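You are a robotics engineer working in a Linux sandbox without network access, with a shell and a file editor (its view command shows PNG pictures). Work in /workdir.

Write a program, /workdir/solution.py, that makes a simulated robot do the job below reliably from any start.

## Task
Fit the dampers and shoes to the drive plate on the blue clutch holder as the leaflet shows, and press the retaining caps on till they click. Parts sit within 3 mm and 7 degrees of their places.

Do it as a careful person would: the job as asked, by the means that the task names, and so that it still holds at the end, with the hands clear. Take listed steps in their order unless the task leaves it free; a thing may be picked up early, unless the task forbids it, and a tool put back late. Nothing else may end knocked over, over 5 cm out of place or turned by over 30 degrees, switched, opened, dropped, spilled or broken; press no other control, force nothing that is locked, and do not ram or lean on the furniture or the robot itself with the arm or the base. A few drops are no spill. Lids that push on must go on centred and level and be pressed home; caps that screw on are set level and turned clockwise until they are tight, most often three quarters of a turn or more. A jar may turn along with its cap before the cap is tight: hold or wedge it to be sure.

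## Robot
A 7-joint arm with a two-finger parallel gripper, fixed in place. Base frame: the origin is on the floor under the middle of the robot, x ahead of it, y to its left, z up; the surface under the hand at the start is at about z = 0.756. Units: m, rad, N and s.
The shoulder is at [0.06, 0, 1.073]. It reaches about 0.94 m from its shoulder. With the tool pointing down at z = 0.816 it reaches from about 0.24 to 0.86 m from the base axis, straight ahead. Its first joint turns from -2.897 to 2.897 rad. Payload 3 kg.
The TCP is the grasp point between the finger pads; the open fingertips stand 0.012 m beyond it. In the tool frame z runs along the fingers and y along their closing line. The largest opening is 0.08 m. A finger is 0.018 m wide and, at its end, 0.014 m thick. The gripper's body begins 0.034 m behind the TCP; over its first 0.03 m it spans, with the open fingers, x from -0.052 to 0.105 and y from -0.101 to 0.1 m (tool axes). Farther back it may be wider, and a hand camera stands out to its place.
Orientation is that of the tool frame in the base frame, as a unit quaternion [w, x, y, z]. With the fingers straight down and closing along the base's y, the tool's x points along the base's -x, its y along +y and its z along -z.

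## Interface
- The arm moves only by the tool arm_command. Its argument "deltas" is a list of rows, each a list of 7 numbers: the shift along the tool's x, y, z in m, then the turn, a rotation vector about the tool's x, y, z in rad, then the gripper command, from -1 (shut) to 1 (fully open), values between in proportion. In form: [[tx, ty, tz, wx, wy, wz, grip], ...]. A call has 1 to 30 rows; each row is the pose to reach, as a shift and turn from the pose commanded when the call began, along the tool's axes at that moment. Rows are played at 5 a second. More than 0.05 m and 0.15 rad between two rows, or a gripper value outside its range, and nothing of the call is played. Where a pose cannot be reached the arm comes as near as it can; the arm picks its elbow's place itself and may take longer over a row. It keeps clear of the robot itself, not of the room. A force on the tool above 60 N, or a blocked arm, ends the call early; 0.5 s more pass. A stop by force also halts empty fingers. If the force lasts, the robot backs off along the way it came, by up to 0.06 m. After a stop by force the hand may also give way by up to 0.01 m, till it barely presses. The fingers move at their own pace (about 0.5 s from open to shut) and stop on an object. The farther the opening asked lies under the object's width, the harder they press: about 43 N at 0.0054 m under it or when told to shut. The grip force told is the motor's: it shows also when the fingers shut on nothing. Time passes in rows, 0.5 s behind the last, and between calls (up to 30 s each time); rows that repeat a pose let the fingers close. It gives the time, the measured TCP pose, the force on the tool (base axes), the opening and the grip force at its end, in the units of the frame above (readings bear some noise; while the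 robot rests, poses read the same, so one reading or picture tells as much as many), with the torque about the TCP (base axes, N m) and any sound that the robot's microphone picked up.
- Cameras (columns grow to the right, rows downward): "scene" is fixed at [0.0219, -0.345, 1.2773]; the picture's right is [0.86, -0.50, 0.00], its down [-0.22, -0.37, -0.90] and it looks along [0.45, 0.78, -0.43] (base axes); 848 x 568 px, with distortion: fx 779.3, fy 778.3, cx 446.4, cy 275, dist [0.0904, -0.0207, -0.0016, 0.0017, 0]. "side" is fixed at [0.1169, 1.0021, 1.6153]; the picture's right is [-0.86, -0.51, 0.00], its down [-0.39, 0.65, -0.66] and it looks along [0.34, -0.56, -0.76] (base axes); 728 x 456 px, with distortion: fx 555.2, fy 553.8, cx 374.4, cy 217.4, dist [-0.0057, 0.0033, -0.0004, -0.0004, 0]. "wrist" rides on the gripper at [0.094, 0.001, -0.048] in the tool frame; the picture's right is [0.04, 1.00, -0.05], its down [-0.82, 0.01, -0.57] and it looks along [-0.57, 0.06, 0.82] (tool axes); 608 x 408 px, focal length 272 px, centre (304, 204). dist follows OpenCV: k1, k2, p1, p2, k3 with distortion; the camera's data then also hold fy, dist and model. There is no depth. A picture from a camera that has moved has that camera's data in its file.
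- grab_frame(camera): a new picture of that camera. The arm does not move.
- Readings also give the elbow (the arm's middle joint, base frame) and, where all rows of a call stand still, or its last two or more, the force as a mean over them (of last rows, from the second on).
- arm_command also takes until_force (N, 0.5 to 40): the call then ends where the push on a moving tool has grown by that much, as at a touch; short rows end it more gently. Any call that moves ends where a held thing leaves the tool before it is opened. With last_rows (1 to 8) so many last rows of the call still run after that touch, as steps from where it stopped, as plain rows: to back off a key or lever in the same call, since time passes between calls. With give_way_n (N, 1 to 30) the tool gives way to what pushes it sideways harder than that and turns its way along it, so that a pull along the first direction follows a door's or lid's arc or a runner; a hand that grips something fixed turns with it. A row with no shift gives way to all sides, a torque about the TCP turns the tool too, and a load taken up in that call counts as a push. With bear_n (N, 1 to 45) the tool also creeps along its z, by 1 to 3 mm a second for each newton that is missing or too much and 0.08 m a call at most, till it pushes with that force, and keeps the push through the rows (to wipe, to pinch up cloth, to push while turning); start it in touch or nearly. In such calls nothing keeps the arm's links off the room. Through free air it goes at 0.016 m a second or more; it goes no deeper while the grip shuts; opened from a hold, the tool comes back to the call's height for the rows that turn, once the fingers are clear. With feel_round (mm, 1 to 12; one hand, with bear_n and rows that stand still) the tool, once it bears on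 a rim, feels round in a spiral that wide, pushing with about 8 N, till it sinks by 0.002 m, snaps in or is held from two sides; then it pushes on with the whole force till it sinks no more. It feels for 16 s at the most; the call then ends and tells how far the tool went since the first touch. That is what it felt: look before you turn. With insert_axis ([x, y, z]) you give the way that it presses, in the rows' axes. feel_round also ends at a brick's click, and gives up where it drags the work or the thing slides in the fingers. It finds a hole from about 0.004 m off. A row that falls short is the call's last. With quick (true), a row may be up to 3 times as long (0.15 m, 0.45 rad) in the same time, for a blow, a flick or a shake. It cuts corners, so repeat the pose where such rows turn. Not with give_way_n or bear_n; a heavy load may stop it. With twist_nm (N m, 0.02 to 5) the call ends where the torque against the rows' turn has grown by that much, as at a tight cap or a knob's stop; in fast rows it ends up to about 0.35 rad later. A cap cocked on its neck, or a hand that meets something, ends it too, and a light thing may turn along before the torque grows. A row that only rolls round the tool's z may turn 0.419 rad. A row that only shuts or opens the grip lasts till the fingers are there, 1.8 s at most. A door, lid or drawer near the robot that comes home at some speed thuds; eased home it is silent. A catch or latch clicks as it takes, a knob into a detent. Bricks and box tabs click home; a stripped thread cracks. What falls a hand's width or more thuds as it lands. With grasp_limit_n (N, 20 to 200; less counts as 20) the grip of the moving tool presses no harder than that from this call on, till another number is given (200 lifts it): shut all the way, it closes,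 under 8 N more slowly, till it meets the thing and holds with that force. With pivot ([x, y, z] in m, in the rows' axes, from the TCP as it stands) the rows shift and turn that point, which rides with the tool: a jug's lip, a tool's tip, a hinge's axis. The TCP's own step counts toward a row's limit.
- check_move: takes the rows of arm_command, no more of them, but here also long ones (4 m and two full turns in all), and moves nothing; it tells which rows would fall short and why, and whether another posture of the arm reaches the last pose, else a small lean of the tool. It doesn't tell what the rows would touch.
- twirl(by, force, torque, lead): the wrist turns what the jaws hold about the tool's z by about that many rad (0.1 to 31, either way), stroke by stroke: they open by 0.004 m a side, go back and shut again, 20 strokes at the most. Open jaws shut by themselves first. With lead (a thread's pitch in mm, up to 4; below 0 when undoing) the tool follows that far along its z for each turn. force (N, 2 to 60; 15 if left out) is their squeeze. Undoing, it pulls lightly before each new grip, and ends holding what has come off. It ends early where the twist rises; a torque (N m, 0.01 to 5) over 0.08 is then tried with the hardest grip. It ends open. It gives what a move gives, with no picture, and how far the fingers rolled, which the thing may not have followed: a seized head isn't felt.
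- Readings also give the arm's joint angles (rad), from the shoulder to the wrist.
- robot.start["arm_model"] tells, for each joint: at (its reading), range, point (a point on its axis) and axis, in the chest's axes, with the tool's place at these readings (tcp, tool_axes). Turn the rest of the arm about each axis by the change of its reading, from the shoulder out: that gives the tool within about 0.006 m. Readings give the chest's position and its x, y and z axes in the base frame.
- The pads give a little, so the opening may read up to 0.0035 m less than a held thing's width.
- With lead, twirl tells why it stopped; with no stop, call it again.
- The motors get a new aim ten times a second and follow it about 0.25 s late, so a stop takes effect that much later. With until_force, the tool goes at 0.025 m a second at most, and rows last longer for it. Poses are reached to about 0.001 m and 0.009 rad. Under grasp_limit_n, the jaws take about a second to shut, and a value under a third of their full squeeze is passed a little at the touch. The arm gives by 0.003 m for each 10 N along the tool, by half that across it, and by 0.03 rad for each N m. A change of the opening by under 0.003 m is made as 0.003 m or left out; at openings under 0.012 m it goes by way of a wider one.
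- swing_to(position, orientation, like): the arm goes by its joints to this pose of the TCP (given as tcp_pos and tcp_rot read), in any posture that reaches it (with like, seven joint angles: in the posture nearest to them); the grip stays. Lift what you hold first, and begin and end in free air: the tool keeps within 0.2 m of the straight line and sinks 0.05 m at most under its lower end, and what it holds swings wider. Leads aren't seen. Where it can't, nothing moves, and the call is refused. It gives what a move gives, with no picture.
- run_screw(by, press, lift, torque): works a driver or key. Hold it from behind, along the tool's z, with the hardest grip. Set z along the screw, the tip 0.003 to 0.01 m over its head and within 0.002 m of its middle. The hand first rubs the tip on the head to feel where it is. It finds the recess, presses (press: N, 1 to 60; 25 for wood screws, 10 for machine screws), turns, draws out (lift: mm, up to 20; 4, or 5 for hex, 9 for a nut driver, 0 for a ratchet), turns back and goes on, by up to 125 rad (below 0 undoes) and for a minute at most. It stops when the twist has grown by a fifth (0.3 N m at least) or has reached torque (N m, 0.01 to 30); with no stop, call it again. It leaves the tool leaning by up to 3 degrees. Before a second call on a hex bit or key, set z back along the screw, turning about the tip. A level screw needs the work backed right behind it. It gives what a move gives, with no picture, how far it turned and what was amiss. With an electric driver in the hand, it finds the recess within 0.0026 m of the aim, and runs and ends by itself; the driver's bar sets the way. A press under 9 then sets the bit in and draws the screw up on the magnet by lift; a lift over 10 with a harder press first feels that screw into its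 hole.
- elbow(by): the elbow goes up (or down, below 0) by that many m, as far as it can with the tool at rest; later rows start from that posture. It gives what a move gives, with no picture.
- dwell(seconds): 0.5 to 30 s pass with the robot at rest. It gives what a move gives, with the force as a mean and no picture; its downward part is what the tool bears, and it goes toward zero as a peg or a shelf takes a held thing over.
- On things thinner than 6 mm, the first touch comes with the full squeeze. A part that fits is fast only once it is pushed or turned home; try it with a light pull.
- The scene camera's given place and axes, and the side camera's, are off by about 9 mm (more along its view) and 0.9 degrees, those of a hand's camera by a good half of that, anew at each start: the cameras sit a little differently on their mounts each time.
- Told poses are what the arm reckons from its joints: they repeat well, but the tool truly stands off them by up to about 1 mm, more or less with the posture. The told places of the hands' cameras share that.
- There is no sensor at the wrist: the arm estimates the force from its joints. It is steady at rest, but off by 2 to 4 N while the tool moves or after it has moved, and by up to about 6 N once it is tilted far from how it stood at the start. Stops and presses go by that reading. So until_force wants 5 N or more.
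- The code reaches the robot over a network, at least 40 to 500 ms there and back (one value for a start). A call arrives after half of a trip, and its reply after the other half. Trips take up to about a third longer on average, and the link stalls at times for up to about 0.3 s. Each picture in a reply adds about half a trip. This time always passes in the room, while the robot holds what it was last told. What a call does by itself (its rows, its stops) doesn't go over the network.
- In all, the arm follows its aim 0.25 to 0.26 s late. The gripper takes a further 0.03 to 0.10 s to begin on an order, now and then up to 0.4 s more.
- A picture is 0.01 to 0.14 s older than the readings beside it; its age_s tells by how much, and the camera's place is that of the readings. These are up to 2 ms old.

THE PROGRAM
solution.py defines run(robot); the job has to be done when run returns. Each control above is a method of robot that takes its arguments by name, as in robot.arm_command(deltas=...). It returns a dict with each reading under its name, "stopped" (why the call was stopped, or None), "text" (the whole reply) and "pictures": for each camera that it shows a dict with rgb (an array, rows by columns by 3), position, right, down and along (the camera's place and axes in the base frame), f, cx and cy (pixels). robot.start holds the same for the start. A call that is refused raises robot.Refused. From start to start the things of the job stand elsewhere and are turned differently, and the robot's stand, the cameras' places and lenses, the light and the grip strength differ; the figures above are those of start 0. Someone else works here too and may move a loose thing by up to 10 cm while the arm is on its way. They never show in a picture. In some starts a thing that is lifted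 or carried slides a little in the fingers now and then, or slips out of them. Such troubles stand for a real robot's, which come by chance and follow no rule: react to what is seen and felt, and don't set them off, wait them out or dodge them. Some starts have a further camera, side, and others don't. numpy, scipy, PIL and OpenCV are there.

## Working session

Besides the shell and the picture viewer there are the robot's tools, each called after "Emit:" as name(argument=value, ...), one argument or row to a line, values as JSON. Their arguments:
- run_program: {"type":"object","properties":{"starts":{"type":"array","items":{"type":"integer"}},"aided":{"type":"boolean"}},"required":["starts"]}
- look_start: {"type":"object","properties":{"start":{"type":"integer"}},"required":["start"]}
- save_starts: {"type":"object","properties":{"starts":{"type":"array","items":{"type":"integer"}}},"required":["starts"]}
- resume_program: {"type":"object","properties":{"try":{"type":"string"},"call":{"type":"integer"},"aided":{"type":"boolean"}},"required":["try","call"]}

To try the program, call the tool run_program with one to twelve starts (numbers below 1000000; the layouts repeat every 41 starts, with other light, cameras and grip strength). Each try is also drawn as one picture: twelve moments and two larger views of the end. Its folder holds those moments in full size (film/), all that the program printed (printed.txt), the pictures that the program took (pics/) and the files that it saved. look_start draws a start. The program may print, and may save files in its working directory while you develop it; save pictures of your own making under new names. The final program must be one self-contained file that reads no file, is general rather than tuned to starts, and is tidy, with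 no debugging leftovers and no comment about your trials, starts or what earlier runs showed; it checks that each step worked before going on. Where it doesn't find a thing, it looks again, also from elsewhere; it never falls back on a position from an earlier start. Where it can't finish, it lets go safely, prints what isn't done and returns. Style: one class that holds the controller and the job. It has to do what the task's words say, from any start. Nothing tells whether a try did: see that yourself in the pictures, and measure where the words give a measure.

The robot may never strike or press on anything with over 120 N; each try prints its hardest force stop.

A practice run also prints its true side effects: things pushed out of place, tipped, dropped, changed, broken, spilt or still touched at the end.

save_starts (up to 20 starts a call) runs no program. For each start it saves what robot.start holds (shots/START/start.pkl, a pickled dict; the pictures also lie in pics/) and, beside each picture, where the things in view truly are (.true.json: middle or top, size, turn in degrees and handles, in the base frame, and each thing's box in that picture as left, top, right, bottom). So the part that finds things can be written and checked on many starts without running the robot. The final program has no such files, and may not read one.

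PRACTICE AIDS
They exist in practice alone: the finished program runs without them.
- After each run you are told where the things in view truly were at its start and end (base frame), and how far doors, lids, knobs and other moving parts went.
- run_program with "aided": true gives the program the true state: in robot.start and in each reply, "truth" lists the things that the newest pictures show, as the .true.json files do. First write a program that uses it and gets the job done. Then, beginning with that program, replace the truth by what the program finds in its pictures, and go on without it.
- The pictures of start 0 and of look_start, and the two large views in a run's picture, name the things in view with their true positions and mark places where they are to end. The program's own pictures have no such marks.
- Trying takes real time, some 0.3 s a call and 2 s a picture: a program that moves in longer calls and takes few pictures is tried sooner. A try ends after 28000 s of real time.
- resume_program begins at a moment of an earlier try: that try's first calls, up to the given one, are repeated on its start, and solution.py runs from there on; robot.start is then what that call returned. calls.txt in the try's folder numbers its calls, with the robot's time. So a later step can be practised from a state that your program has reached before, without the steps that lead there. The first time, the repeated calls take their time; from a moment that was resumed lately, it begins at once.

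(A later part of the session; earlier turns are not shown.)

View /workdir/dev/m.png

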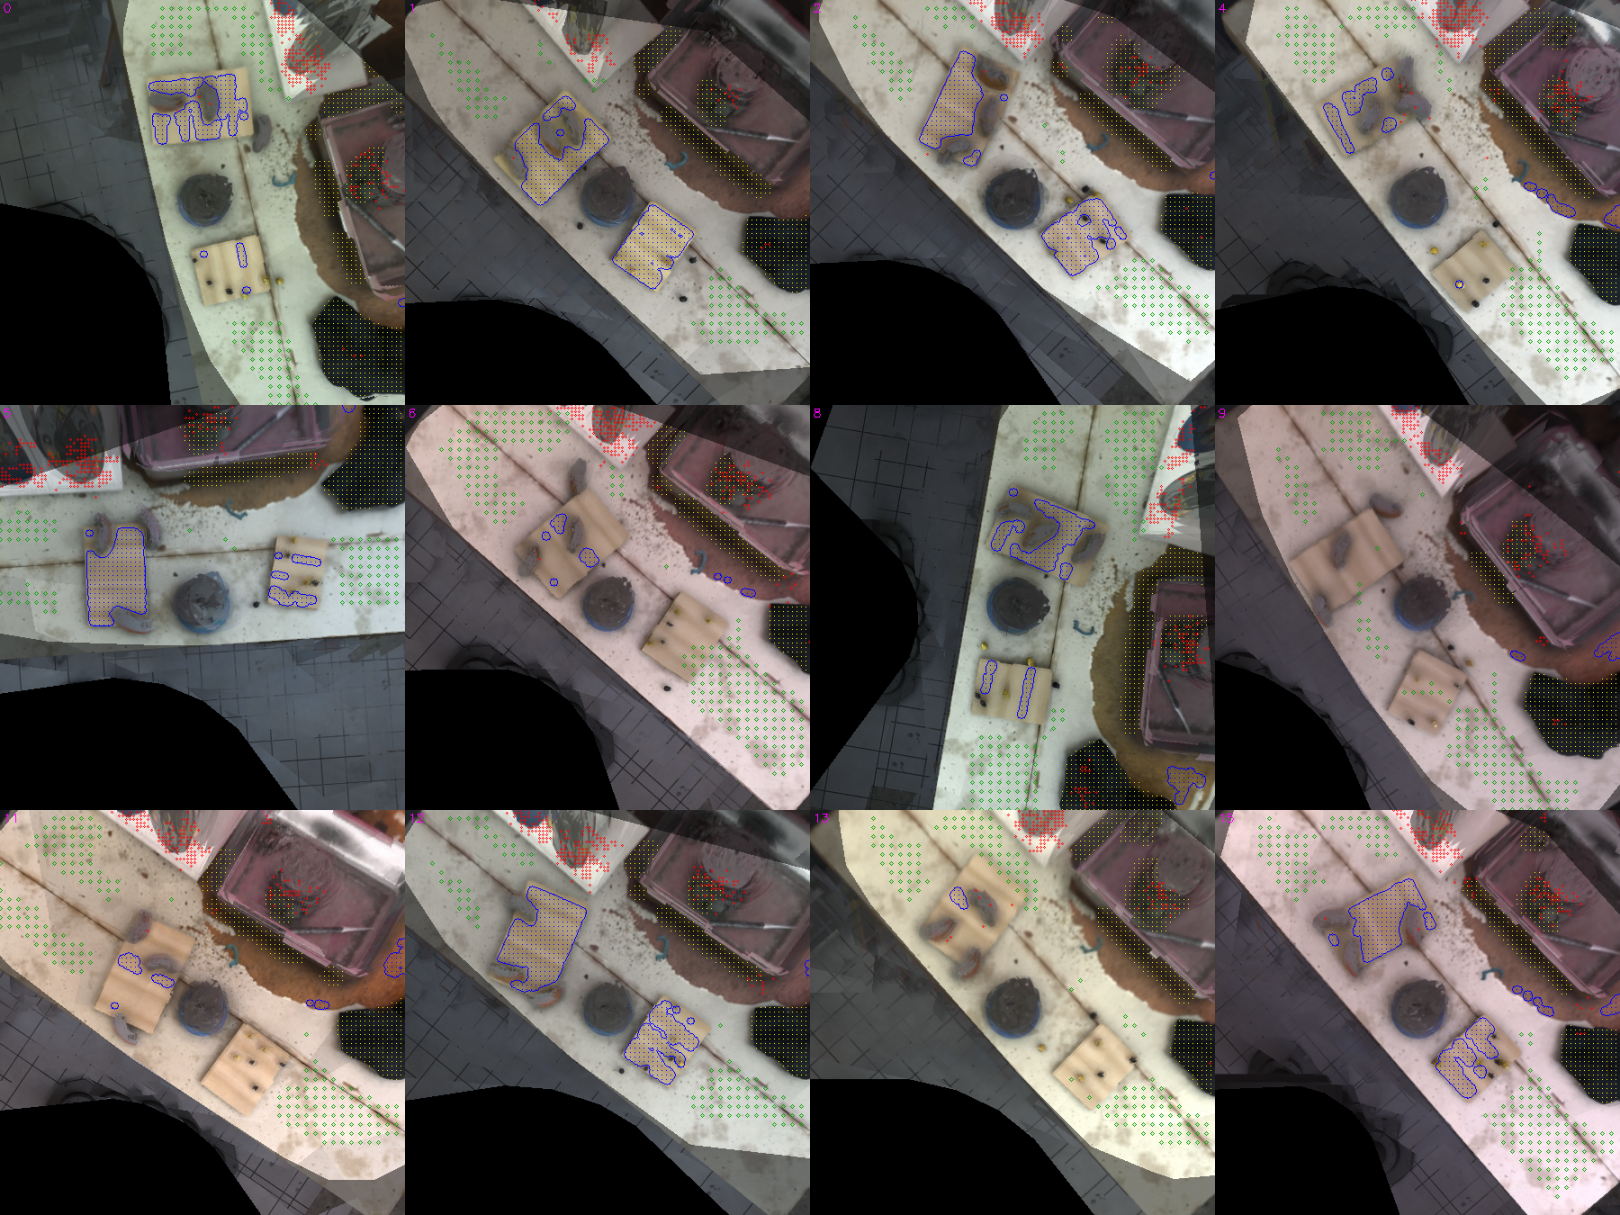

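```bash
cd /workdir && wc -l src/*.py dev/dbg.py && cat dev/mk.sh && cat src/00_head.py src/10_init.py src/20_motion.py
```

```text
  127 src/00_head.py
   19 src/10_init.py
   61 src/20_motion.py
  106 src/30_pictures.py
   58 src/40_shapes.py
  101 src/50_spot.py
  153 src/60_fit.py
  166 src/70_look.py
  167 src/80_plan.py
  256 src/90_job.py
   41 dev/dbg.py
 1255 total
#!/bin/bash
cd /workdir; cat src/*.py "$@" > solution.py; python -m py_compile solution.py
"""Fits the dampers, shoes and retaining caps of a centrifugal clutch to its drive plate.

Lengths are in m and angles in rad, except in the drawings of the hand and the parts,
which are in mm and degrees. A pose is a 4 x 4 matrix in the base frame.
"""
import itertools
from types import SimpleNamespace as Record

import cv2
import numpy as np
from numpy.linalg import inv, norm
from scipy import fft
from scipy.ndimage import gaussian_filter1d
from scipy.optimize import least_squares
from scipy.spatial import cKDTree
from scipy.spatial.transform import Rotation

MM = 1e-3
UP = np.array([0.0, 0.0, 1.0])
DOWNWARD = np.diag([-1.0, 1.0, -1.0])
SHOULDER = np.array([0.06, 0.0, 1.073])
WRIST_REACH = 0.716
WRIST_TURN = (-2.0, 3.57)
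FINGERTIP = 0.012
NOMINAL_BENCH = 0.756
KINDS = ("damper", "shoe", "cap")

# The clutch; its common scale is measured at each start. Tops count from the bench.
PLATE = Record(radius=56.4, top=38.0)
HUB = Record(radius=12.1, top=64.0)
PIVOT = Record(circle=43.0, angle=0.0, radius=4.05, top=60.9, chamfer=0.8)
PEG = Record(circle=40.0, angle=72.0, radius=2.8, top=49.6, chamfer=0.3)
HEIGHT = {"damper": 13.0, "shoe": 15.0, "cap": 11.0}
RADIUS = {"damper": 6.4, "cap": 7.5}
SHOE = Record(inner=29.5, outer=52.5, lining=55.4, end=94.0, boss=10.8, middle=(37.0, 42.0))
BOARD = 0.010

# The plan of the bench on which parts and free room are sought.
CELL, CELLS = 0.002, 450

# Search widths, in pixels, for the rounds of a fit.
FINE = (3, 2, 2, 1.5, 1.5, 1, 1, 1)


def turn(vector):
    return Rotation.from_rotvec(vector).as_matrix()


def rotvec(matrix):
    return Rotation.from_matrix(matrix[:3, :3]).as_rotvec()


def frame(position=(0, 0, 0), rotation=np.eye(3)):
    pose = np.eye(4)
    pose[:3, :3], pose[:3, 3] = rotation[:3, :3], position
    return pose


def apply(pose, points):
    return np.asarray(points) @ pose[:3, :3].T + pose[:3, 3]


def shifted(pose, by):
    return frame(pose[:3, 3] + by, pose)


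def hand(yaw, pitch=0.0, roll=0.0):
    """Fingers down and camera facing along yaw; pitch above 0 raises the camera."""
    return Rotation.from_euler("ZYX", [yaw, pitch, roll]).as_matrix() @ DOWNWARD


def hand_angles(pose):
    return Rotation.from_matrix(pose[:3, :3] @ DOWNWARD).as_euler("ZYX")


def heading(angle):
    return np.stack([np.cos(angle), np.sin(angle), np.zeros_like(angle)], -1)


def polar(distance, degrees):
    return distance * heading(np.radians(degrees))


def azimuth(point):
    return np.arctan2(point[..., 1] - SHOULDER[1], point[..., 0] - SHOULDER[0])


def apart(a, b=SHOULDER):
    """Level distance."""
    return norm((a - b)[..., :2], axis=-1)


def wrap(angle, period=2 * np.pi):
    return (angle + period / 2) % period - period / 2


def tilt(pose):
    return np.arccos(np.clip(pose[2, 2], -1, 1))


def arc(radius, z, centre=0.0, span=(0, 360), count=41):
    return centre + polar(radius, np.linspace(*span, count)) + z * UP


def lathe(profile, centre=0.0):
    return np.vstack([arc(radius, z, centre)[:-1] for radius, z in profile])


def box(x, y, z):
    return np.array(list(itertools.product(x, y, z)), float)


def blur(image, sigma):
    return cv2.GaussianBlur(image, (0, 0), sigma)


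def disc(radius):
    return cv2.getStructuringElement(cv2.MORPH_ELLIPSE, (2 * round(radius / CELL) + 1,) * 2)


def likeness(kind, rgb):
    """Grows with the yellow of brass for caps, and with darkness for all else."""
    red, green, blue = np.moveaxis(np.log(np.maximum(rgb, 0) + 15), -1, 0)
    return (red + 3 * green) / 4 - blue if kind == "cap" else -(red + green + blue) / 3


class ClutchFitter:
    """Controls the arm and does the job, with the wrist camera as its eye."""

    def __init__(self, robot):
        self.robot = robot
        self.clicked = False
        self.read(robot.start)
        self.aim = self.pose.copy()
        self.width = 0.08
        picture = robot.grab_frame(camera="wrist")["pictures"]["wrist"]
        self.mount = inv(self.pose) @ self.told_pose(picture)
        self.fix = np.eye(4)
        self.bench = NOMINAL_BENCH
        self.scale = 1.0
        self.holder = None
        self.fitted = []
        self.loose = []
        self.held = None
        self.scenery = np.zeros((0, 4))
        self.free_spots = np.zeros((0, 3))

    # ------------------------------------------------------------------ moving
    # Rows count from the pose last commanded, so that pose is kept as self.aim.

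    def read(self, reply):
        w, x, y, z = reply["tcp_rot"]
        self.pose = frame(reply["tcp_pos"], Rotation.from_quat([x, y, z, w]).as_matrix())
        self.force, self.opening = np.array(reply["contact_force"]), reply["opening"]
        self.reply = reply
        self.clicked |= any(line.startswith("heard") and "snap" in line for line in reply["text"].splitlines())

    def rows(self, poses):
        steps = [inv(self.aim) @ pose for pose in poses]
        return [np.r_[step[:3, 3], rotvec(step), self.width / 0.04 - 1].tolist() for step in steps]

    def play(self, poses, **options):
        """One call through the poses; False if it ended short of the last."""
        self.read(self.robot.arm_command(deltas=self.rows(poses), **options))
        if "out of reach" in self.reply["text"]:
            arrived = self.distance(self.pose, poses[-1]) < 0.003
            self.aim = poses[-1] if arrived else self.pose
            return arrived
        if self.reply["stopped"]:
            way = [pose for a, b in zip([self.aim, *poses], poses) for pose in [a, *self.line(a, b, 0.0005)]]
            self.aim = min(way, key=lambda pose: self.distance(pose, self.pose))
            return False
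        self.aim = poses[-1]
        return True

    @staticmethod
    def distance(a, b):
        return norm(a[:3, 3] - b[:3, 3]) + 0.1 * norm(a[:3, :3] - b[:3, :3])

    @staticmethod
    def line(start, goal, step=0.035):
        shift, rotation = goal[:3, 3] - start[:3, 3], rotvec(goal @ inv(start))
        count = int(max(norm(shift), 0.3 * norm(rotation)) / step) + 1
        return [frame(start[:3, 3] + shift * share, turn(rotation * share) @ start[:3, :3])
                for share in np.arange(1, count + 1) / count]

    def follow(self, poses, rest=2):
        """Moves through free air and comes to rest."""
        poses = poses + poses[-1:] * rest
        for first in range(0, len(poses), 24):
            if not self.play(poses[first:first + 24]):
                raise RuntimeError(f"the arm fell short ({self.reply['stopped'] or 'out of reach'})")
        if norm(rotvec(self.pose @ inv(self.aim))) > 0.03:
            self.aim = frame(self.aim[:3, 3], self.pose)
        if rest and norm(self.pose[:3, 3] - self.aim[:3, 3]) > 0.002:
            self.aim = frame(self.pose[:3, 3], self.aim)

    def move(self, goal, step=0.035, rest=2):
        self.follow(self.line(self.aim, goal, step), rest)

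    def lower(self, by, force, step=0.003):
        """Shifts the tool till it meets a force; True if it met none."""
        return self.play(self.line(self.aim, shifted(self.aim, by), max(step, norm(by) / 29)), until_force=force)

    def grip(self, width, force=200):
        self.width = float(np.clip(width, 0, 0.08))
        self.play([self.aim] * 3, grasp_limit_n=force)
```

```bash
cd /workdir && cat src/30_pictures.py src/40_shapes.py src/50_spot.py
```

```text
    # ------------------------------------------------------------------ pictures

    @staticmethod
    def told_pose(picture):
        axes = np.array([picture["right"], picture["down"], picture["along"]]).T
        return frame(picture["position"], turn(rotvec(axes)))

    def make_view(self, picture):
        """A wrist picture with its camera's pose and a mask of what the fingers leave free."""
        told = self.told_pose(picture)
        view = Record(rgb=blur(picture["rgb"].astype(np.float32), 0.6), told=told, pose=told @ self.fix,
                      tool=told @ inv(self.mount), f=picture["f"], features=None,
                      centre=np.array([picture["cx"], picture["cy"]]) - 0.5)
        free = np.ones(view.rgb.shape[:2], np.uint8)
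        tip = box((-9, 9), (0, 14.5), (-6, 11))
        shank = np.vstack([box((-10, 10), (8, 16), [-6]), box((-11, 11), (17, 28), (-22, -40))])
        for piece, side in itertools.product((tip, shank), (-1, 1)):
            corners = (piece * MM + [0, self.opening / 2, 0]) * [1, side, 1]
            pixels = self.project(view, apply(view.tool, corners))
            cv2.fillConvexPoly(free, cv2.convexHull(np.round(pixels).astype(np.int32)), 0)
        view.free = cv2.erode(free, np.ones((5, 5)))
        edges = self.edge_field(view.rgb, 0.025)
        view.edges = np.dstack([edges.real, edges.imag])
        return view

    @staticmethod
    def project(view, points):
        local = (points - view.pose[:3, 3]) @ view.pose[:3, :3]
        return local[..., :2] / np.maximum(local[..., 2:], 1e-3) * view.f + view.centre

    @staticmethod
    def sample(image, pixels, how=cv2.INTER_LINEAR):
        return cv2.remap(image, pixels.astype(np.float32), None, how)

    def colours(self, view, points):
        """The colours seen at a grid of points; NaN where the view does not show them."""
        pixels = self.project(view, points)
        rgb = self.sample(view.rgb, pixels)
        rgb[self.sample(view.free.astype(np.float32), pixels) < 0.999] = np.nan
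        return rgb

    @staticmethod
    def plan_grid(centre, z, cells=CELLS, cell=CELL):
        steps = (np.arange(cells) - cells // 2) * cell
        x, y = np.meshgrid(centre[0] + steps, centre[1] + steps)
        return np.dstack([x, y, np.full_like(x, z)])

    @staticmethod
    def consensus(layers, share=0.5, least=1):
        """A quantile over the views that have a value; NaN where too few have one."""
        ordered = np.sort(layers, axis=0)
        count = np.isfinite(ordered).sum(0, keepdims=True)
        value = np.take_along_axis(ordered, np.round((count - 1) * share).astype(int), 0)
        return np.where(count >= least, value, np.nan)[0]

    @staticmethod
    def match_features(views):
        """Pairs of view numbers, and the two rays (camera axes) on which they see the same spot."""
        sift = cv2.SIFT_create(1500, contrastThreshold=0.01, enable_precise_upscale=True)
        for view in views:
            if view.features is None:
                points, codes = sift.detectAndCompute(view.rgb.mean(2).astype(np.uint8), view.free)
                rays = np.c_[(np.array([p.pt for p in points]) - view.centre) / view.f, np.ones(len(points))]
                view.features = rays / norm(rays, axis=1)[:, None], np.sqrt(codes / codes.sum(1)[:, None])
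        pairs, rays = [], []
        for (i, one), (j, other) in itertools.combinations(enumerate(views), 2):
            if 0.04 < norm(one.told[:3, 3] - other.told[:3, 3]) < 0.32:
                alike = one.features[1] @ other.features[1].T
                a, b = np.arange(len(alike)), alike.argmax(1)
                best, mutual = alike[a, b], alike.argmax(0)[b] == a
                alike[a, b] = 0
                good = mutual & (1 - best < 0.7 * (1 - alike.max(1)))
                pairs += [(i, j)] * good.sum()
                rays.append(np.stack([one.features[0][a[good]], other.features[0][b[good]]], 1))
        return np.array(pairs), np.concatenate(rays)

    def calibrate(self, views):
        """Finds how the camera truly sits and the bench's height; returns the spots seen, in space."""
        pairs, rays = self.match_features(views)
        told = np.array([view.told for view in views])

        def cross_rays(x):
            poses = (told @ frame(x[:3] * MM, turn(x[3:] * MM)))[pairs]
            origin, along = poses[..., :3, 3], np.einsum("nkij,nkj->nki", poses[..., :3, :3], rays)
            base, normal = origin[:, 1] - origin[:, 0], np.cross(along[:, 0], along[:, 1])
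            sine = norm(normal, axis=1) + 1e-9
            depth = np.stack([(np.cross(base, along[:, k]) * normal).sum(1) / sine ** 2 for k in (1, 0)], 1)
            miss = (base * normal).sum(1) / sine / norm(depth, axis=1)
            return miss, depth.min(1), (origin + along * depth[..., None]).mean(1)

        x = np.zeros(6)
        for tolerance in (0.06, 0.02, 0.008, 0.003):
            miss, depth, _ = cross_rays(x)
            keep = (abs(miss) < tolerance) & (depth > 0.05) & (depth < 0.7)
            pairs, rays = pairs[keep], rays[keep]
            _, group, count = np.unique(pairs @ [len(views), 1], return_inverse=True, return_counts=True)
            weight = np.sqrt(20 / (20 + count[group]))
            x = least_squares(lambda y: np.r_[np.arcsinh(cross_rays(y)[0] * 4 / tolerance) * weight, y / 20], x).x
        self.fix = frame(x[:3] * MM, turn(x[3:] * MM))
        for view in views:
            view.pose = view.told @ self.fix
        cloud = cross_rays(x)[2]
        for band in (0.03, 0.004):
            self.bench = np.median(cloud[abs(cloud[:, 2] - self.bench) < band, 2])
        return cloud

    # ------------------------------------------------------------------ shapes
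    # A shape has edges, (points, is a convex body whose outline counts), and solids,
    # upright cylinders (x, y, bottom, top, radius) that hide what is behind them.

    def scaled(self, edges, solids, origin=(0, 0, 0)):
        size = self.scale * MM
        x, y, z = origin
        return Record(edges=[((points - origin) * size, body) for points, body in edges],
                      solids=(np.array(solids) - [x, y, z, z, 0]) * size)

    @staticmethod
    def shoe_outline(z):
        pivot, peg = polar(PIVOT.circle, PIVOT.angle), polar(PEG.circle, PEG.angle)
        end = np.linspace(polar(SHOE.inner, SHOE.end), polar(SHOE.outer, SHOE.end), 20) + z * UP
        return [arc(SHOE.inner, z, span=(3, SHOE.end)), arc(SHOE.boss, z, pivot, (-160, 10)), end,
                arc(SHOE.outer, z, span=(12, SHOE.end), count=60), arc(7.0, z, peg), arc(4.05, z, pivot, count=25),
                arc(1.65, z, polar(36, 34), count=13)]

    def part_shape(self, kind):
        """A part about its middle."""
        height = HEIGHT[kind]
        if kind == "shoe":
            lines = self.shoe_outline(height) + [arc(SHOE.lining, height - 1, span=(20, 91))]
            solids = [(*polar(41, angle)[:2], 0, height, 11.5) for angle in range(14, 79, 8)]
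            solids.append((PIVOT.circle, 0, 0, height, SHOE.boss))
            return self.scaled([(line, False) for line in lines], solids, polar(*SHOE.middle) + height / 2 * UP)
        radius = RADIUS[kind]
        if kind == "damper":
            profile = [(radius - 0.8, 0), (radius, 0.8), (radius, height - 0.8), (radius - 0.8, height)]
            rings, solid = [arc(2.8, 0.6), arc(2.8, height - 0.6)], (0, 0, 0.6, height - 0.6, radius)
        else:
            profile = [(radius, 0), (radius, height - 2.2), (radius - 2, height)]
            rings, solid = [arc(5.2, 0), arc(radius, 0), *(arc(*step) for step in profile[1:])], (0, 0, 0, height, radius)
        return self.scaled([(lathe(profile), True)] + [(ring, False) for ring in rings], [solid], height / 2 * UP)

    def holder_shape(self, fitted=()):
        """The holder about the middle of its foot, as far as the fitted (kind, station) leave it in view."""
        edges = [(arc(PLATE.radius, PLATE.top - 0.7, count=121), False), (arc(HUB.radius, HUB.top - 1), False)]
        solids = [(0, 0, 0, HUB.top - 1, HUB.radius)]
        for pin, station in itertools.product((PIVOT, PEG), range(3)):
            foot = polar(pin.circle, pin.angle + 120 * station)
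            profile = [(pin.radius, PLATE.top), (pin.radius, pin.top - pin.chamfer), (pin.radius - pin.chamfer, pin.top)]
            edges.append((lathe(profile, foot), True))
            solids.append((*foot[:2], 0, pin.top, pin.radius))
        shape = self.scaled(edges, solids)
        for kind, station in fitted:
            seat, solids = self.seat(kind, station), self.part_shape(kind).solids
            placed = np.c_[apply(seat, solids[:, :3]), solids[:, 3] + seat[2, 3], solids[:, 4] + 2 * MM]
            shape.solids = np.vstack([shape.solids, placed])
        return shape

    def seat(self, kind, station):
        """Where a part belongs, in the holder's frame."""
        pin = PEG if kind == "damper" else PIVOT
        middle = polar(*SHOE.middle) if kind == "shoe" else polar(pin.circle, pin.angle)
        middle = middle + UP * (PLATE.top + HEIGHT[kind] / 2 + HEIGHT["shoe"] * (kind == "cap"))
        return frame(rotation=turn(UP * station * 2 * np.pi / 3)) @ frame(middle * self.scale * MM)

    # ------------------------------------------------------------------ finding things roughly

    @staticmethod
    def peaks(score, least, spacing, most=6):
        """Cells of the best separate maxima of a map."""
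        score, found = np.nan_to_num(score).astype(np.float32), []
        while len(found) < most and score.max() > least:
            row, column = np.unravel_index(score.argmax(), score.shape)
            found.append((row, column))
            cv2.circle(score, (int(column), int(row)), spacing, 0, -1)
        return found

    @staticmethod
    def edge_field(rgb, faint=0.04):
        """Edges as complex numbers: twice their direction, and a size that levels off at 1."""
        logs = np.log(np.maximum(rgb, 0) + 15)
        slope = np.gradient(logs, axis=1) + 1j * np.gradient(logs, axis=0)
        field = np.nan_to_num((slope ** 2).mean(2))
        return (field / (abs(field) + faint ** 2)).astype(np.complex64)

    @staticmethod
    def outline_match(spectrum, lines, cell):
        """How well lines about the origin lie along the edges, for each cell as that origin."""
        pattern, length = np.zeros(spectrum.shape[-2:], np.complex64), 0
        for line in lines:
            step = np.diff(line[:, 0] + 1j * line[:, 1])
            column, row = np.round((line[1:, :2] + line[:-1, :2]) / 2 / cell).astype(int).T
            np.add.at(pattern, (row, column), -step ** 2 / abs(step))
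            length += abs(step).sum()
        return fft.ifft2(spectrum * fft.fft2(pattern).conj()).real / length

    def spot_holder(self, views):
        """The place where the views best agree on a dark disc on a blue base, or None."""
        cell, places, scores = 0.003, [], []
        rims = [arc(radius, 0, count=121) for radius in np.arange(0.047, 0.067, 0.002)]
        for view in views:
            grid = self.plan_grid(view.tool[:3, 3], self.bench + PLATE.top * self.scale * MM, 360, cell)
            spectrum = fft.fft2(self.edge_field(self.colours(view, grid)))
            roundness = np.max([self.outline_match(spectrum, [rim], cell) for rim in rims], 0)
            for index in self.peaks(roundness * (apart(grid) < 0.9), 0.2, 8, 15):
                place = grid[index]
                offset = view.pose[:3, 3] - place
                near = np.degrees(np.arctan2(offset[1], offset[0]))
                rings = [arc(0.042, 0, place), arc(0.075, 0, place, (near + 90, near + 270))]
                rings += [arc(0.058, z, place, (near - 40, near + 40)) for z in (-0.02, -0.028, -0.036)]
                rgb = self.consensus(self.colours(view, np.stack(rings, 1))) + 10
                dark, blue = likeness("holder", rgb), np.log(rgb[:, 2] / rgb[:, 0])
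                cues = np.clip(np.nan_to_num([dark[0] - dark[1], blue[2:].max() - blue[1]]), 0.1, 0.5) / 0.5
                places.append(place)
                scores.append(roundness[index] ** 2 * cues.prod())
        if not places:
            return None
        places = np.array(places)
        votes = (apart(places[:, None], places) < 0.02) * np.array(scores)
        best = votes[votes.sum(1).argmax()]
        self.dbg = best.sum(), votes.sum(1)[apart(places, best @ places / best.sum()) > 0.05].max(initial=0)
        return best @ places / best.sum() if best.sum() > 0.2 else None

    def spot_small(self, kind, views, centre, floors, cells=CELLS):
        """Places where the views agree on a small black or brass thing standing on one of the floors."""
        scores = []
        for floor in floors:
            grid = self.plan_grid(centre, floor + 0.006, cells)
            layers = [likeness(kind, self.colours(view, grid)) for view in views]
            core = blur(self.consensus(layers, 0.2, min(3, len(views) - 1)), 1.0)
            ring = np.round(polar(0.016 / CELL, np.arange(0, 360, 30))[:, :2]).astype(int)
            scores.append(np.nan_to_num(core - self.consensus([np.roll(core, step, (0, 1)) for step in ring], 0.7)))
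        best, level = np.max(scores, 0), np.argmax(scores, 0)
        return [Record(kind=kind, score=best[index], pose=frame([*grid[index][:2], floors[level[index]] + 0.006]))
                for index in self.peaks(best * (apart(grid) < 0.93), 0.2, 6, 10)]

    def match_shoes(self, views, planes, cells):
        """Poses at which the views agree on the outline of a shoe's top in one of the planes."""
        grid, fields = self.plan_grid((0, 0), 0, cells), []
        for plane in planes:
            points = apply(plane, grid)
            layers = np.array([self.colours(view, points) for view in views])
            count = np.maximum(np.isfinite(layers[..., 0]).sum(0), min(4, len(views)))
            fields.append(sum(map(self.edge_field, layers)) / count.astype(np.float32))
        spectrum = fft.fft2(np.array(fields))
        outline = [line for line, _ in self.part_shape("shoe").edges[:-1]]
        best, yaws, level = np.zeros((cells, cells)), np.zeros((cells, cells)), np.zeros((cells, cells), int)
        for yaw in np.radians(np.arange(0, 360, 5)):
            scores = self.outline_match(spectrum, [line @ turn(UP * yaw).T for line in outline], CELL)
            better = scores.max(0) > best
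            best[better], yaws[better], level[better] = scores[:, better].max(0), yaw, scores[:, better].argmax(0)
        sunk = HEIGHT["shoe"] / 2 * self.scale * MM * UP
        return [Record(kind="shoe", score=best[at], pose=planes[level[at]] @ frame(grid[at] - sunk, turn(UP * yaws[at])))
                for at in self.peaks(best, 0.2, 16, 8)]

    def spot_shoe_near(self, views, place):
        """The best pose, flat or leaning, of a shoe whose middle is about at a place."""
        leans = [np.zeros(3), *polar(0.17, np.arange(0, 360, 60)), *polar(0.35, np.arange(0, 360, 40))]
        planes = [frame(place + UP * z, turn(lean)) for lean in leans for z in (0.002, 0.007, 0.012)]
        return self.match_shoes(views, planes, 64)[:1]

    def spot_shoes(self, views, centre):
        level = np.array([*centre[:2], self.bench + (BOARD + HEIGHT["shoe"] * self.scale * MM) / 2])
        rough = self.match_shoes(views, [frame(level + UP * z) for z in (0.002, 0.007, 0.012)], CELLS)
        return [shoe for guess in rough for shoe in self.spot_shoe_near(views, np.r_[guess.pose[:2, 3], level[2]])]
```

```bash
cd /workdir && cat src/60_fit.py src/70_look.py
```

```text
    # ------------------------------------------------------------------ fitting shapes to edges

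    @staticmethod
    def hidden(points, eye, solids):
        """Whether a solid stands between each point and the eye, all in the shape's frame."""
        ray, start = (eye - points)[:, None], points[:, None]
        rise = np.where(abs(ray[..., 2]) < 1e-9, 1e-9, ray[..., 2])
        ends = [(z - start[..., 2]) / rise for z in (solids[:, 2] + 0.1 * MM, solids[:, 3] - 0.1 * MM)]
        enter, leave = np.maximum(np.minimum(*ends), 0), np.maximum(*ends)
        offset = solids[:, :2] - start[..., :2]
        nearest = (offset * ray[..., :2]).sum(2) / ((ray[..., :2] ** 2).sum(2) + 1e-12)
        miss = norm(offset - ray[..., :2] * np.clip(nearest, enter, leave)[..., None], axis=2)
        return ((leave > enter) & (miss < solids[:, 4] - 0.3 * MM)).any(1)

    def visible_edges(self, view, shape, pose):
        """Points along the edges in view, in the shape's frame, and their normals in the picture."""
        eye, found = apply(inv(pose), view.pose[:3, 3]), []
        for points, body in shape.edges:
            pixels, solids = self.project(view, apply(pose, points)), shape.solids
            if body:
                middle = points.mean(0)
                own = (apart(solids[:, :3], middle) < 0.1 * MM) & (solids[:, 4] < apart(points, middle).max() + MM)
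                order = cv2.convexHull(pixels.astype(np.float32), returnPoints=False).ravel()
                order = np.append(order, order[0])
                points, pixels, solids = points[order], pixels[order], solids[~own]
            step = np.diff(pixels, axis=0)
            length = norm(step, axis=1) + 1e-9
            way = np.r_[0, np.cumsum(length)]
            stops = np.arange(1, way[-1], max(2, way[-1] / 200))
            k = np.searchsorted(way, stops) - 1
            spots = points[k] + (points[k + 1] - points[k]) * ((stops - way[k]) / length[k])[:, None]
            rows = np.c_[spots, step[k, 1] / length[k], -step[k, 0] / length[k]]
            found.append(rows[~self.hidden(spots, eye, solids)])
        rows = np.vstack(found)
        if len(rows):
            pixels = self.project(view, apply(pose, rows[None, :, :3]))
            rows = rows[self.sample(view.free, pixels, cv2.INTER_NEAREST)[0] > 0]
        return rows[:, :3], rows[:, 3:]

    def seek_edges(self, view, pixels, normals, width):
        """Offset in pixels to the nearest clear edge along each normal, and how clear it is (0 to 1)."""
        reach = np.ceil(2.5 * width) + 2
        along = np.arange(-reach, reach + 0.01, 0.25)
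        profile = self.sample(view.rgb, pixels[:, None] + along[:, None] * normals[:, None], cv2.INTER_LANCZOS4)
        slope = 4 * gaussian_filter1d(profile, 2, axis=1, order=1)
        strength = norm(slope, axis=2) / np.sqrt(np.maximum(profile.mean(2), 0) + 10)
        peak = np.zeros_like(strength)
        middle = strength[:, 1:-1]
        peak[:, 1:-1] = middle * ((middle > strength[:, 2:]) & (middle >= strength[:, :-2]))
        k = np.argmax(np.sqrt(peak) * np.exp(-0.5 * (along / width) ** 2), 1).clip(1, len(along) - 2)
        before, at, after = (strength[np.arange(len(k)), k + step] for step in (-1, 0, 1))
        offset = along[k] + 0.25 * np.clip(0.5 * (before - after) / (before + after - 2 * at - 1e-9), -1, 1)
        return offset, at ** 2 / (at ** 2 + 0.8)

    def agreement(self, views, shape, pose, shifts=np.zeros((1, 3))):
        """How well the pictures' edges run along the shape's, for each shift of it: 0 by chance, 1 at best."""
        total, count = np.zeros(len(shifts)), 10
        for view in views:
            points, normals = self.visible_edges(view, shape, pose)
            if len(points):
                moved = self.project(view, pose[:3, 3] + shifts) - self.project(view, pose[:3, 3])
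                field = self.sample(view.edges, self.project(view, apply(pose, points)) + moved[:, None])
                across = (normals @ [1, 1j]) ** 2
                total += field.reshape(len(shifts), -1) @ np.c_[across.real, across.imag].ravel().astype(np.float32)
                count += len(points)
        return total / count

    def slide(self, views, shape, pose, reach, axes=np.eye(3)):
        """The pose, shifted by whole mm up to reach along the axes, that agrees best with the views."""
        shifts = np.stack(np.meshgrid(*[np.arange(-r, r + 1) * MM for r in reach]), -1).reshape(-1, 3) @ axes.T
        return shifted(pose, shifts[self.agreement(views, shape, pose, shifts).argmax()])

    def fit(self, views, shape, start, spread, widths, axes=np.eye(3), factor=1.0):
        """Draws a shape onto the edges in the views, searching ever less widely (pixels).

        spread is the doubt about the start: shifts along and turns about the axes, and the scale.
        """
        total, pose = np.zeros(7), start
        for width in widths:
            sized = frame(pose[:3, 3], pose * (factor + total[6]))
            normal = np.diag(np.maximum(spread, 1e-7) ** -2.0)
            pull = -normal @ total
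            for view in views:
                points, normals = self.visible_edges(view, shape, sized)
                if not len(points):
                    continue
                points = apply(sized, points)
                offset, clear = self.seek_edges(view, self.project(view, points), normals, width)
                weight = clear / (1 + (offset / (0.6 * width + 0.3)) ** 2) ** 2 / width ** 2
                local = apply(inv(view.pose), points)
                slope = np.c_[normals, -(normals * local[:, :2]).sum(1) / local[:, 2]] * view.f / local[:, 2:]
                slope, arm = slope @ view.pose[:3, :3].T, points - pose[:3, 3]
                jacobian = np.c_[slope @ axes, np.cross(arm, slope) @ axes, (slope * arm).sum(1)]
                normal += jacobian.T @ (jacobian * weight[:, None])
                pull += jacobian.T @ (offset * weight)
            total += np.linalg.solve(normal, pull)
            pose = frame(start[:3, 3] + axes @ total[:3], turn(axes @ total[3:6]) @ start[:3, :3])
        factor += total[6]
        return Record(pose=pose, factor=factor, score=self.agreement(views, shape, frame(pose[:3, 3], pose * factor))[0])

    def measure_holder(self, views, place, fitted, scale_known):
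        """The holder's pose from its rough place; of like turns, the one that bears the fitted parts."""
        shape, foot = self.holder_shape(), [*place[:2], self.bench]
        rims, doubt = Record(edges=shape.edges[:2], solids=shape.solids[:1]), 0 if scale_known else 0.02
        rough = [self.fit(views, rims, frame(foot), [0.003, 0.003, 0.0003, 0, 0, 0, doubt], (4, 2, 1.5, 1), factor=factor)
                 for factor in ([1] if scale_known else np.arange(0.88, 1.13, 0.02) / self.scale)]
        rough = max(rough, key=lambda result: result.score)
        self.scale *= rough.factor
        marks = self.holder_shape()
        del marks.edges[:2]
        for kind, station in fitted:
            marks.edges += [(apply(self.seat(kind, station), line), body) for line, body in self.part_shape(kind).edges]
        turned = [self.fit(views[::2], marks, frame(rough.pose[:3, 3], turn(UP * yaw)), [0, 0, 0, 0, 0, 0.05, 0], (3, 1.5, 1))
                  for yaw in np.radians(np.arange(0, 360 if fitted else 120, 4))]
        pose = max(turned, key=lambda result: result.score).pose
        result = self.fit(views, self.holder_shape(fitted), pose, [0.003, 0.003, 0.001, 0, 0, 0.05, doubt], FINE)
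        self.scale *= result.factor
        self.dbg = sorted([round(t.score, 2) for t in turned if abs(wrap(rotvec(t.pose)[2] - rotvec(pose)[2], 2 * np.pi / 3)) > 0.1])[-1], max(t.score for t in turned)
        return result

    def bore_mismatch(self, views, pose):
        """0 where the end of a cap that faces the views is dark just if it is the open one, up to 1."""
        misses = []
        for view in views:
            eye = apply(inv(pose), view.pose[:3, 3])
            if abs(eye[2]) > 0.4 * norm(eye):
                end = np.sign(eye[2]) * (HEIGHT["cap"] / 2 - 1)
                rings = np.stack([arc(radius, end) for radius in (1.5, 6.5)], 1) * self.scale * MM
                middle, rim = likeness("bore", self.consensus(self.colours(view, apply(pose, rings))))
                misses.append(np.nan_to_num(abs(np.clip((middle - rim - 0.3) / 0.4, 0, 1) - (eye[2] < 0))))
        return np.mean(misses or 0)

    def measure_part(self, views, guess, thorough=True):
        """A loose part's full pose from a rough one; a small part may stand, lie, lean or be upside down."""
        kind, shape = guess.kind, self.part_shape(guess.kind)

        def attempt(rotation, freedom):
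            start = self.slide(views, shape, frame(guess.pose[:3, 3], rotation), [3 if kind == "shoe" else 8] * 3)
            result = self.fit(views, shape, start, [0.003] * 3 + [freedom] * 3 + [0], FINE)
            flaw = 0.25 * self.bore_mismatch(views, result.pose) if kind == "cap" else 0
            return Record(kind=kind, pose=result.pose, score=result.score - flaw)

        if kind == "shoe":
            leans = [0 * UP, *polar(0.1, np.arange(0, 360, 60))]
            results = [attempt(turn(lean) @ guess.pose[:3, :3], 0.1) for lean in leans]
        else:
            results = [attempt(turn(polar(angle, 0)), 0) for angle in ([0, np.pi] if kind == "cap" else [0])]
            if thorough and max(result.score for result in results) < 0.66:
                leans = [polar(angle, np.arange(0, 360, 20)) for angle in np.radians([62, 90, 118])]
                results += [attempt(turn(lean), 0.3) for lean in [0 * UP, *np.vstack(leans)]]
        self.dbg = [round(r.score, 2) for r in results[:2]] + [round(max([r.score for r in results[2:]]+[0]), 2)]
        return max(results, key=lambda result: result.score)

    # ------------------------------------------------------------------ looking

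    def snap(self):
        return self.make_view(self.robot.grab_frame(camera="wrist")["pictures"]["wrist"])

    def past_held(self, view):
        """The view without what the held part hides."""
        if self.held is None:
            return view
        points = apply(view.tool @ self.held.grip, self.surface(self.part_shape(self.held.kind)))
        hull = cv2.convexHull(np.round(self.project(view, points)).astype(np.int32))
        free = cv2.polylines(cv2.fillConvexPoly(view.free.copy(), hull, 0), [hull], True, 0, 7)
        return Record(**{**vars(view), "free": free})

    def look_from(self, pose):
        self.travel(pose)
        return self.past_held(self.snap())

    def look_down(self, bearing, distance, pitch):
        position = SHOULDER + distance * heading(bearing)
        return self.look_from(frame([*position[:2], self.bench + 0.3], hand(bearing, pitch)))

    def look_at(self, point, bearing, distance, slant=0.6):
        """A view of a point along a bearing, slant off the vertical, as nearly as reach and room allow."""
        camera, options = self.mount @ self.fix, []
        ahead = azimuth(point)
        for swing, lean, lower, back in itertools.product((0, 0.5, 1), (0, 0.3, 0.55), (0, 0.25, 0.45), (0, 0.03, 0.07)):
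            side = wrap(bearing - ahead - 0.8) + 0.8
            rotation = hand(ahead + side * (1 - swing), 0.6 - slant - lean)
            along = heading(ahead + side - swing * (side - np.clip(side, -0.55, 0.55)))
            sight = along * np.sin(slant + lower) - UP * np.cos(slant + lower)
            if sight @ rotation @ camera[:3, 2] > 0.88:
                pose = frame(point - sight * (distance + back) - rotation @ camera[:3, 3], rotation)
                options.append(Record(pose=pose, cost=swing + lean + 2 * lower + 10 * back, width=self.width))
        return self.look_from(self.choose(options, self.obstacles(room=0.004)).pose)

    def circle_holder(self, place):
        point = np.array([*place[:2], self.bench + 0.04])
        stops = ((-1.5, 0.16, 0.5), (-0.7, 0.19, 0.25), (0, 0.18, 0.75), (0.8, 0.17, 0.6), (1.6, 0.18, 0.25), (2.4, 0.16, 0.45))
        return [self.look_at(point, azimuth(point) + side, distance, slant) for side, distance, slant in stops]

    def sweep_for_holder(self, bearing):
        """Looks down to either side of a bearing, ever farther off, till the holder shows."""
        views = []
        for distance, side in itertools.product((0.45, 0.62), (-0.35, 0, 0.35, -0.8, 0.8, -1.3)):
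            views.append(self.look_down(np.clip(bearing + side, -1.0, 1.75), distance, 0))
            place = self.spot_holder(views[-3:]) if len(views) >= 3 else None
            if place is not None:
                return place, views
        raise RuntimeError("the holder is not to be seen")

    def find_holder(self, place, views=None):
        """Measures the holder from all round, and seeks it afresh if it is not at the place."""
        for _ in range(3):
            if views is None:
                place, _ = self.sweep_for_holder(azimuth(place))
                views = self.circle_holder(place)
            seen, scale = self.spot_holder(views), self.scale
            result = self.measure_holder(views, place if seen is None else seen, self.fitted, self.holder is not None)
            self.note("holder", result.score, self.scale)
            if result.score > 0.66 - 0.1 * bool(self.fitted or self.held):
                self.holder = result.pose
                return
            views, self.scale = None, scale
        raise RuntimeError("the holder could not be measured")

    def track_holder(self, view):
        """Follows small shifts of the holder in one view; False if it is not where it was."""
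        shape = self.holder_shape(self.fitted)
        start = self.slide([view], shape, self.holder, (8, 8, 0))
        result = self.fit([view], shape, start, [0.003, 0.003, 0, 0, 0, 0.05, 0], (5, 4) + FINE)
        pins = self.agreement([view], Record(edges=shape.edges[2:], solids=shape.solids), result.pose)[0]
        self.note("track", result.score, pins, (result.pose[:3, 3] - self.holder[:3, 3]) / MM, shown=(view, shape, result.pose))
        if result.score > 0.45:
            self.holder = result.pose
        return result.score > 0.45

    def survey(self, centre):
        """Two rows of views from high above the bench round a place."""
        bearing, distance = azimuth(centre), apart(centre)
        sides = np.linspace(0.32, -0.32, 5) / distance
        views = [self.look_down(bearing + side, max(distance - 0.1, 0.38), 0.3) for side in sides]
        return views + [self.look_down(bearing - side, min(distance + 0.1, 0.76), -0.15) for side in sides]

    def plan_picture(self, views, centre, z):
        """The bench from above, as logarithms of the colours."""
        grid = self.plan_grid(centre, z)
        return np.log(self.consensus([self.colours(view, grid) for view in views]) + 10)

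    def map_scenery(self, views, cloud):
        """Notes tall things, dark things and boards as obstacles, and where the bench is bare."""
        centre = self.holder[:3, 3]
        grid = self.plan_grid(centre, self.bench)
        spots = np.unique(np.round(cloud / 0.008), axis=0) * 0.008
        spots = spots[cKDTree(spots).query(spots, 6)[0][:, -1] < 0.03]
        tall = spots[(spots[:, 2] > self.bench + 0.035) & (apart(spots, centre) > 0.18)]
        ground = spots[abs(spots[:, 2] - self.bench) < 0.006]
        hull = cv2.convexHull(np.round((ground - grid[0, 0])[:, :2] / CELL).astype(np.int32))
        bench = cv2.fillConvexPoly(np.zeros(grid.shape[:2], np.uint8), hull, 1) > 0
        foot, top = (self.plan_picture(views, centre, self.bench + z) for z in (0, BOARD))
        near = foot[bench & (apart(grid, centre) < 0.3) & np.isfinite(foot[..., 0])]
        plain = np.median(near[near[:, 2] > np.quantile(near[:, 2], 0.6)], axis=0)
        foot, top = foot - plain, top - plain

        def patches(mask, radius):
            return cv2.morphologyEx(mask.astype(np.uint8), cv2.MORPH_OPEN, disc(radius)) > 0

        wood = patches(np.all([(image @ [1, 0, -1] > 0.17) & (image[..., 0] > -0.45) for image in (foot, top)], 0), 0.009)
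        rim = wood & ~(cv2.erode(wood.astype(np.uint8), disc(CELL)) > 0)
        dark = patches(foot.max(2) < -0.8, 0.018) & bench & (apart(grid, centre) > 0.12)
        sparse = (np.indices(bench.shape) % 5 == 0).all(0)
        self.scenery = np.vstack([self.with_room(tall, 0.015), self.with_room(grid[dark & sparse] + 0.045 * UP, 0.003),
                                  self.with_room(grid[rim | wood & sparse] + BOARD * UP, 0.0015)])
        bare = bench & ~wood & ~patches(~(foot.mean(2) > -0.35), 0.004)
        bare = (cv2.erode(bare.astype(np.uint8), disc(0.05)) > 0) & (cv2.erode(bench.astype(np.uint8), disc(0.065)) > 0)
        self.free_spots = grid[::10, ::10][bare[::10, ::10]]
        self.note("map", plan=(foot + plain, grid, bench))

    def list_parts(self, views):
        """Notes the loose parts that the views agree on."""
        centre = self.holder[:3, 3]
        guesses = self.spot_shoes(views, centre)
        for kind in ("cap", "damper"):
            guesses += self.spot_small(kind, views, centre, self.bench + np.array([0, BOARD]))
        self.loose = []
        for guess in guesses:
            place = guess.pose[:3, 3]
            if apart(place, centre) < 0.055 or apart(place) > 0.95 or self.taken(place):
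                continue
            nearest = sorted(views, key=lambda view: apart(view.tool[:3, 3], place))[:5]
            part = self.measure_part(nearest, guess, thorough=False)
            self.note("list", part.kind, guess.score, part.score, part.pose[:3, 3], np.degrees(tilt(part.pose)))
            if part.score > (0.62 if part.kind == "shoe" else 0.45) and not self.taken(part.pose[:3, 3]):
                self.loose.append(part)

    def taken(self, place):
        """Whether a place lies within a known loose part."""
        for part in self.loose:
            solids = self.part_shape(part.kind).solids
            if (apart(apply(part.pose, solids[:, :3] * [1, 1, 0]), place) < solids[:, 4] + 0.003).any():
                return True
        return False

    def take_stock(self):
        """Calibrates the camera and finds the holder, the loose parts and what stands around them."""
        scene = self.robot.start["pictures"]["scene"]
        watched = scene["position"] + scene["along"] * (self.bench - scene["position"][2]) / scene["along"][2]
        place, views = self.sweep_for_holder(azimuth(watched) - 0.3)
        wide, close = self.survey(place), self.circle_holder(place)
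        cloud = self.calibrate(views[-3:] + wide + close)
        self.find_holder(place, close)
        self.map_scenery(wide, cloud)
        self.list_parts(wide)

    def examine(self, guess):
        """Measures a loose part from close by; None if it is not there."""
        place, views = guess.pose[:3, 3], []
        for sides in ((-0.65, 0.65), (1.7, -1.7)):
            views += [self.look_at(place, azimuth(place) + side, 0.13) for side in sides]
            near = self.spot_shoe_near(views, place) if guess.kind == "shoe" else []
            part = self.measure_part(views, near[0] if near else guess)
            self.note("examine", part.kind, part.score, part.pose[:3, 3], np.degrees(tilt(part.pose)), shown=(views[-1], self.part_shape(part.kind), part.pose))
            if part.score < 0.35 or part.score > 0.66 and tilt(part.pose) < 0.5:
                break
        return part if part.score > 0.55 else None
```

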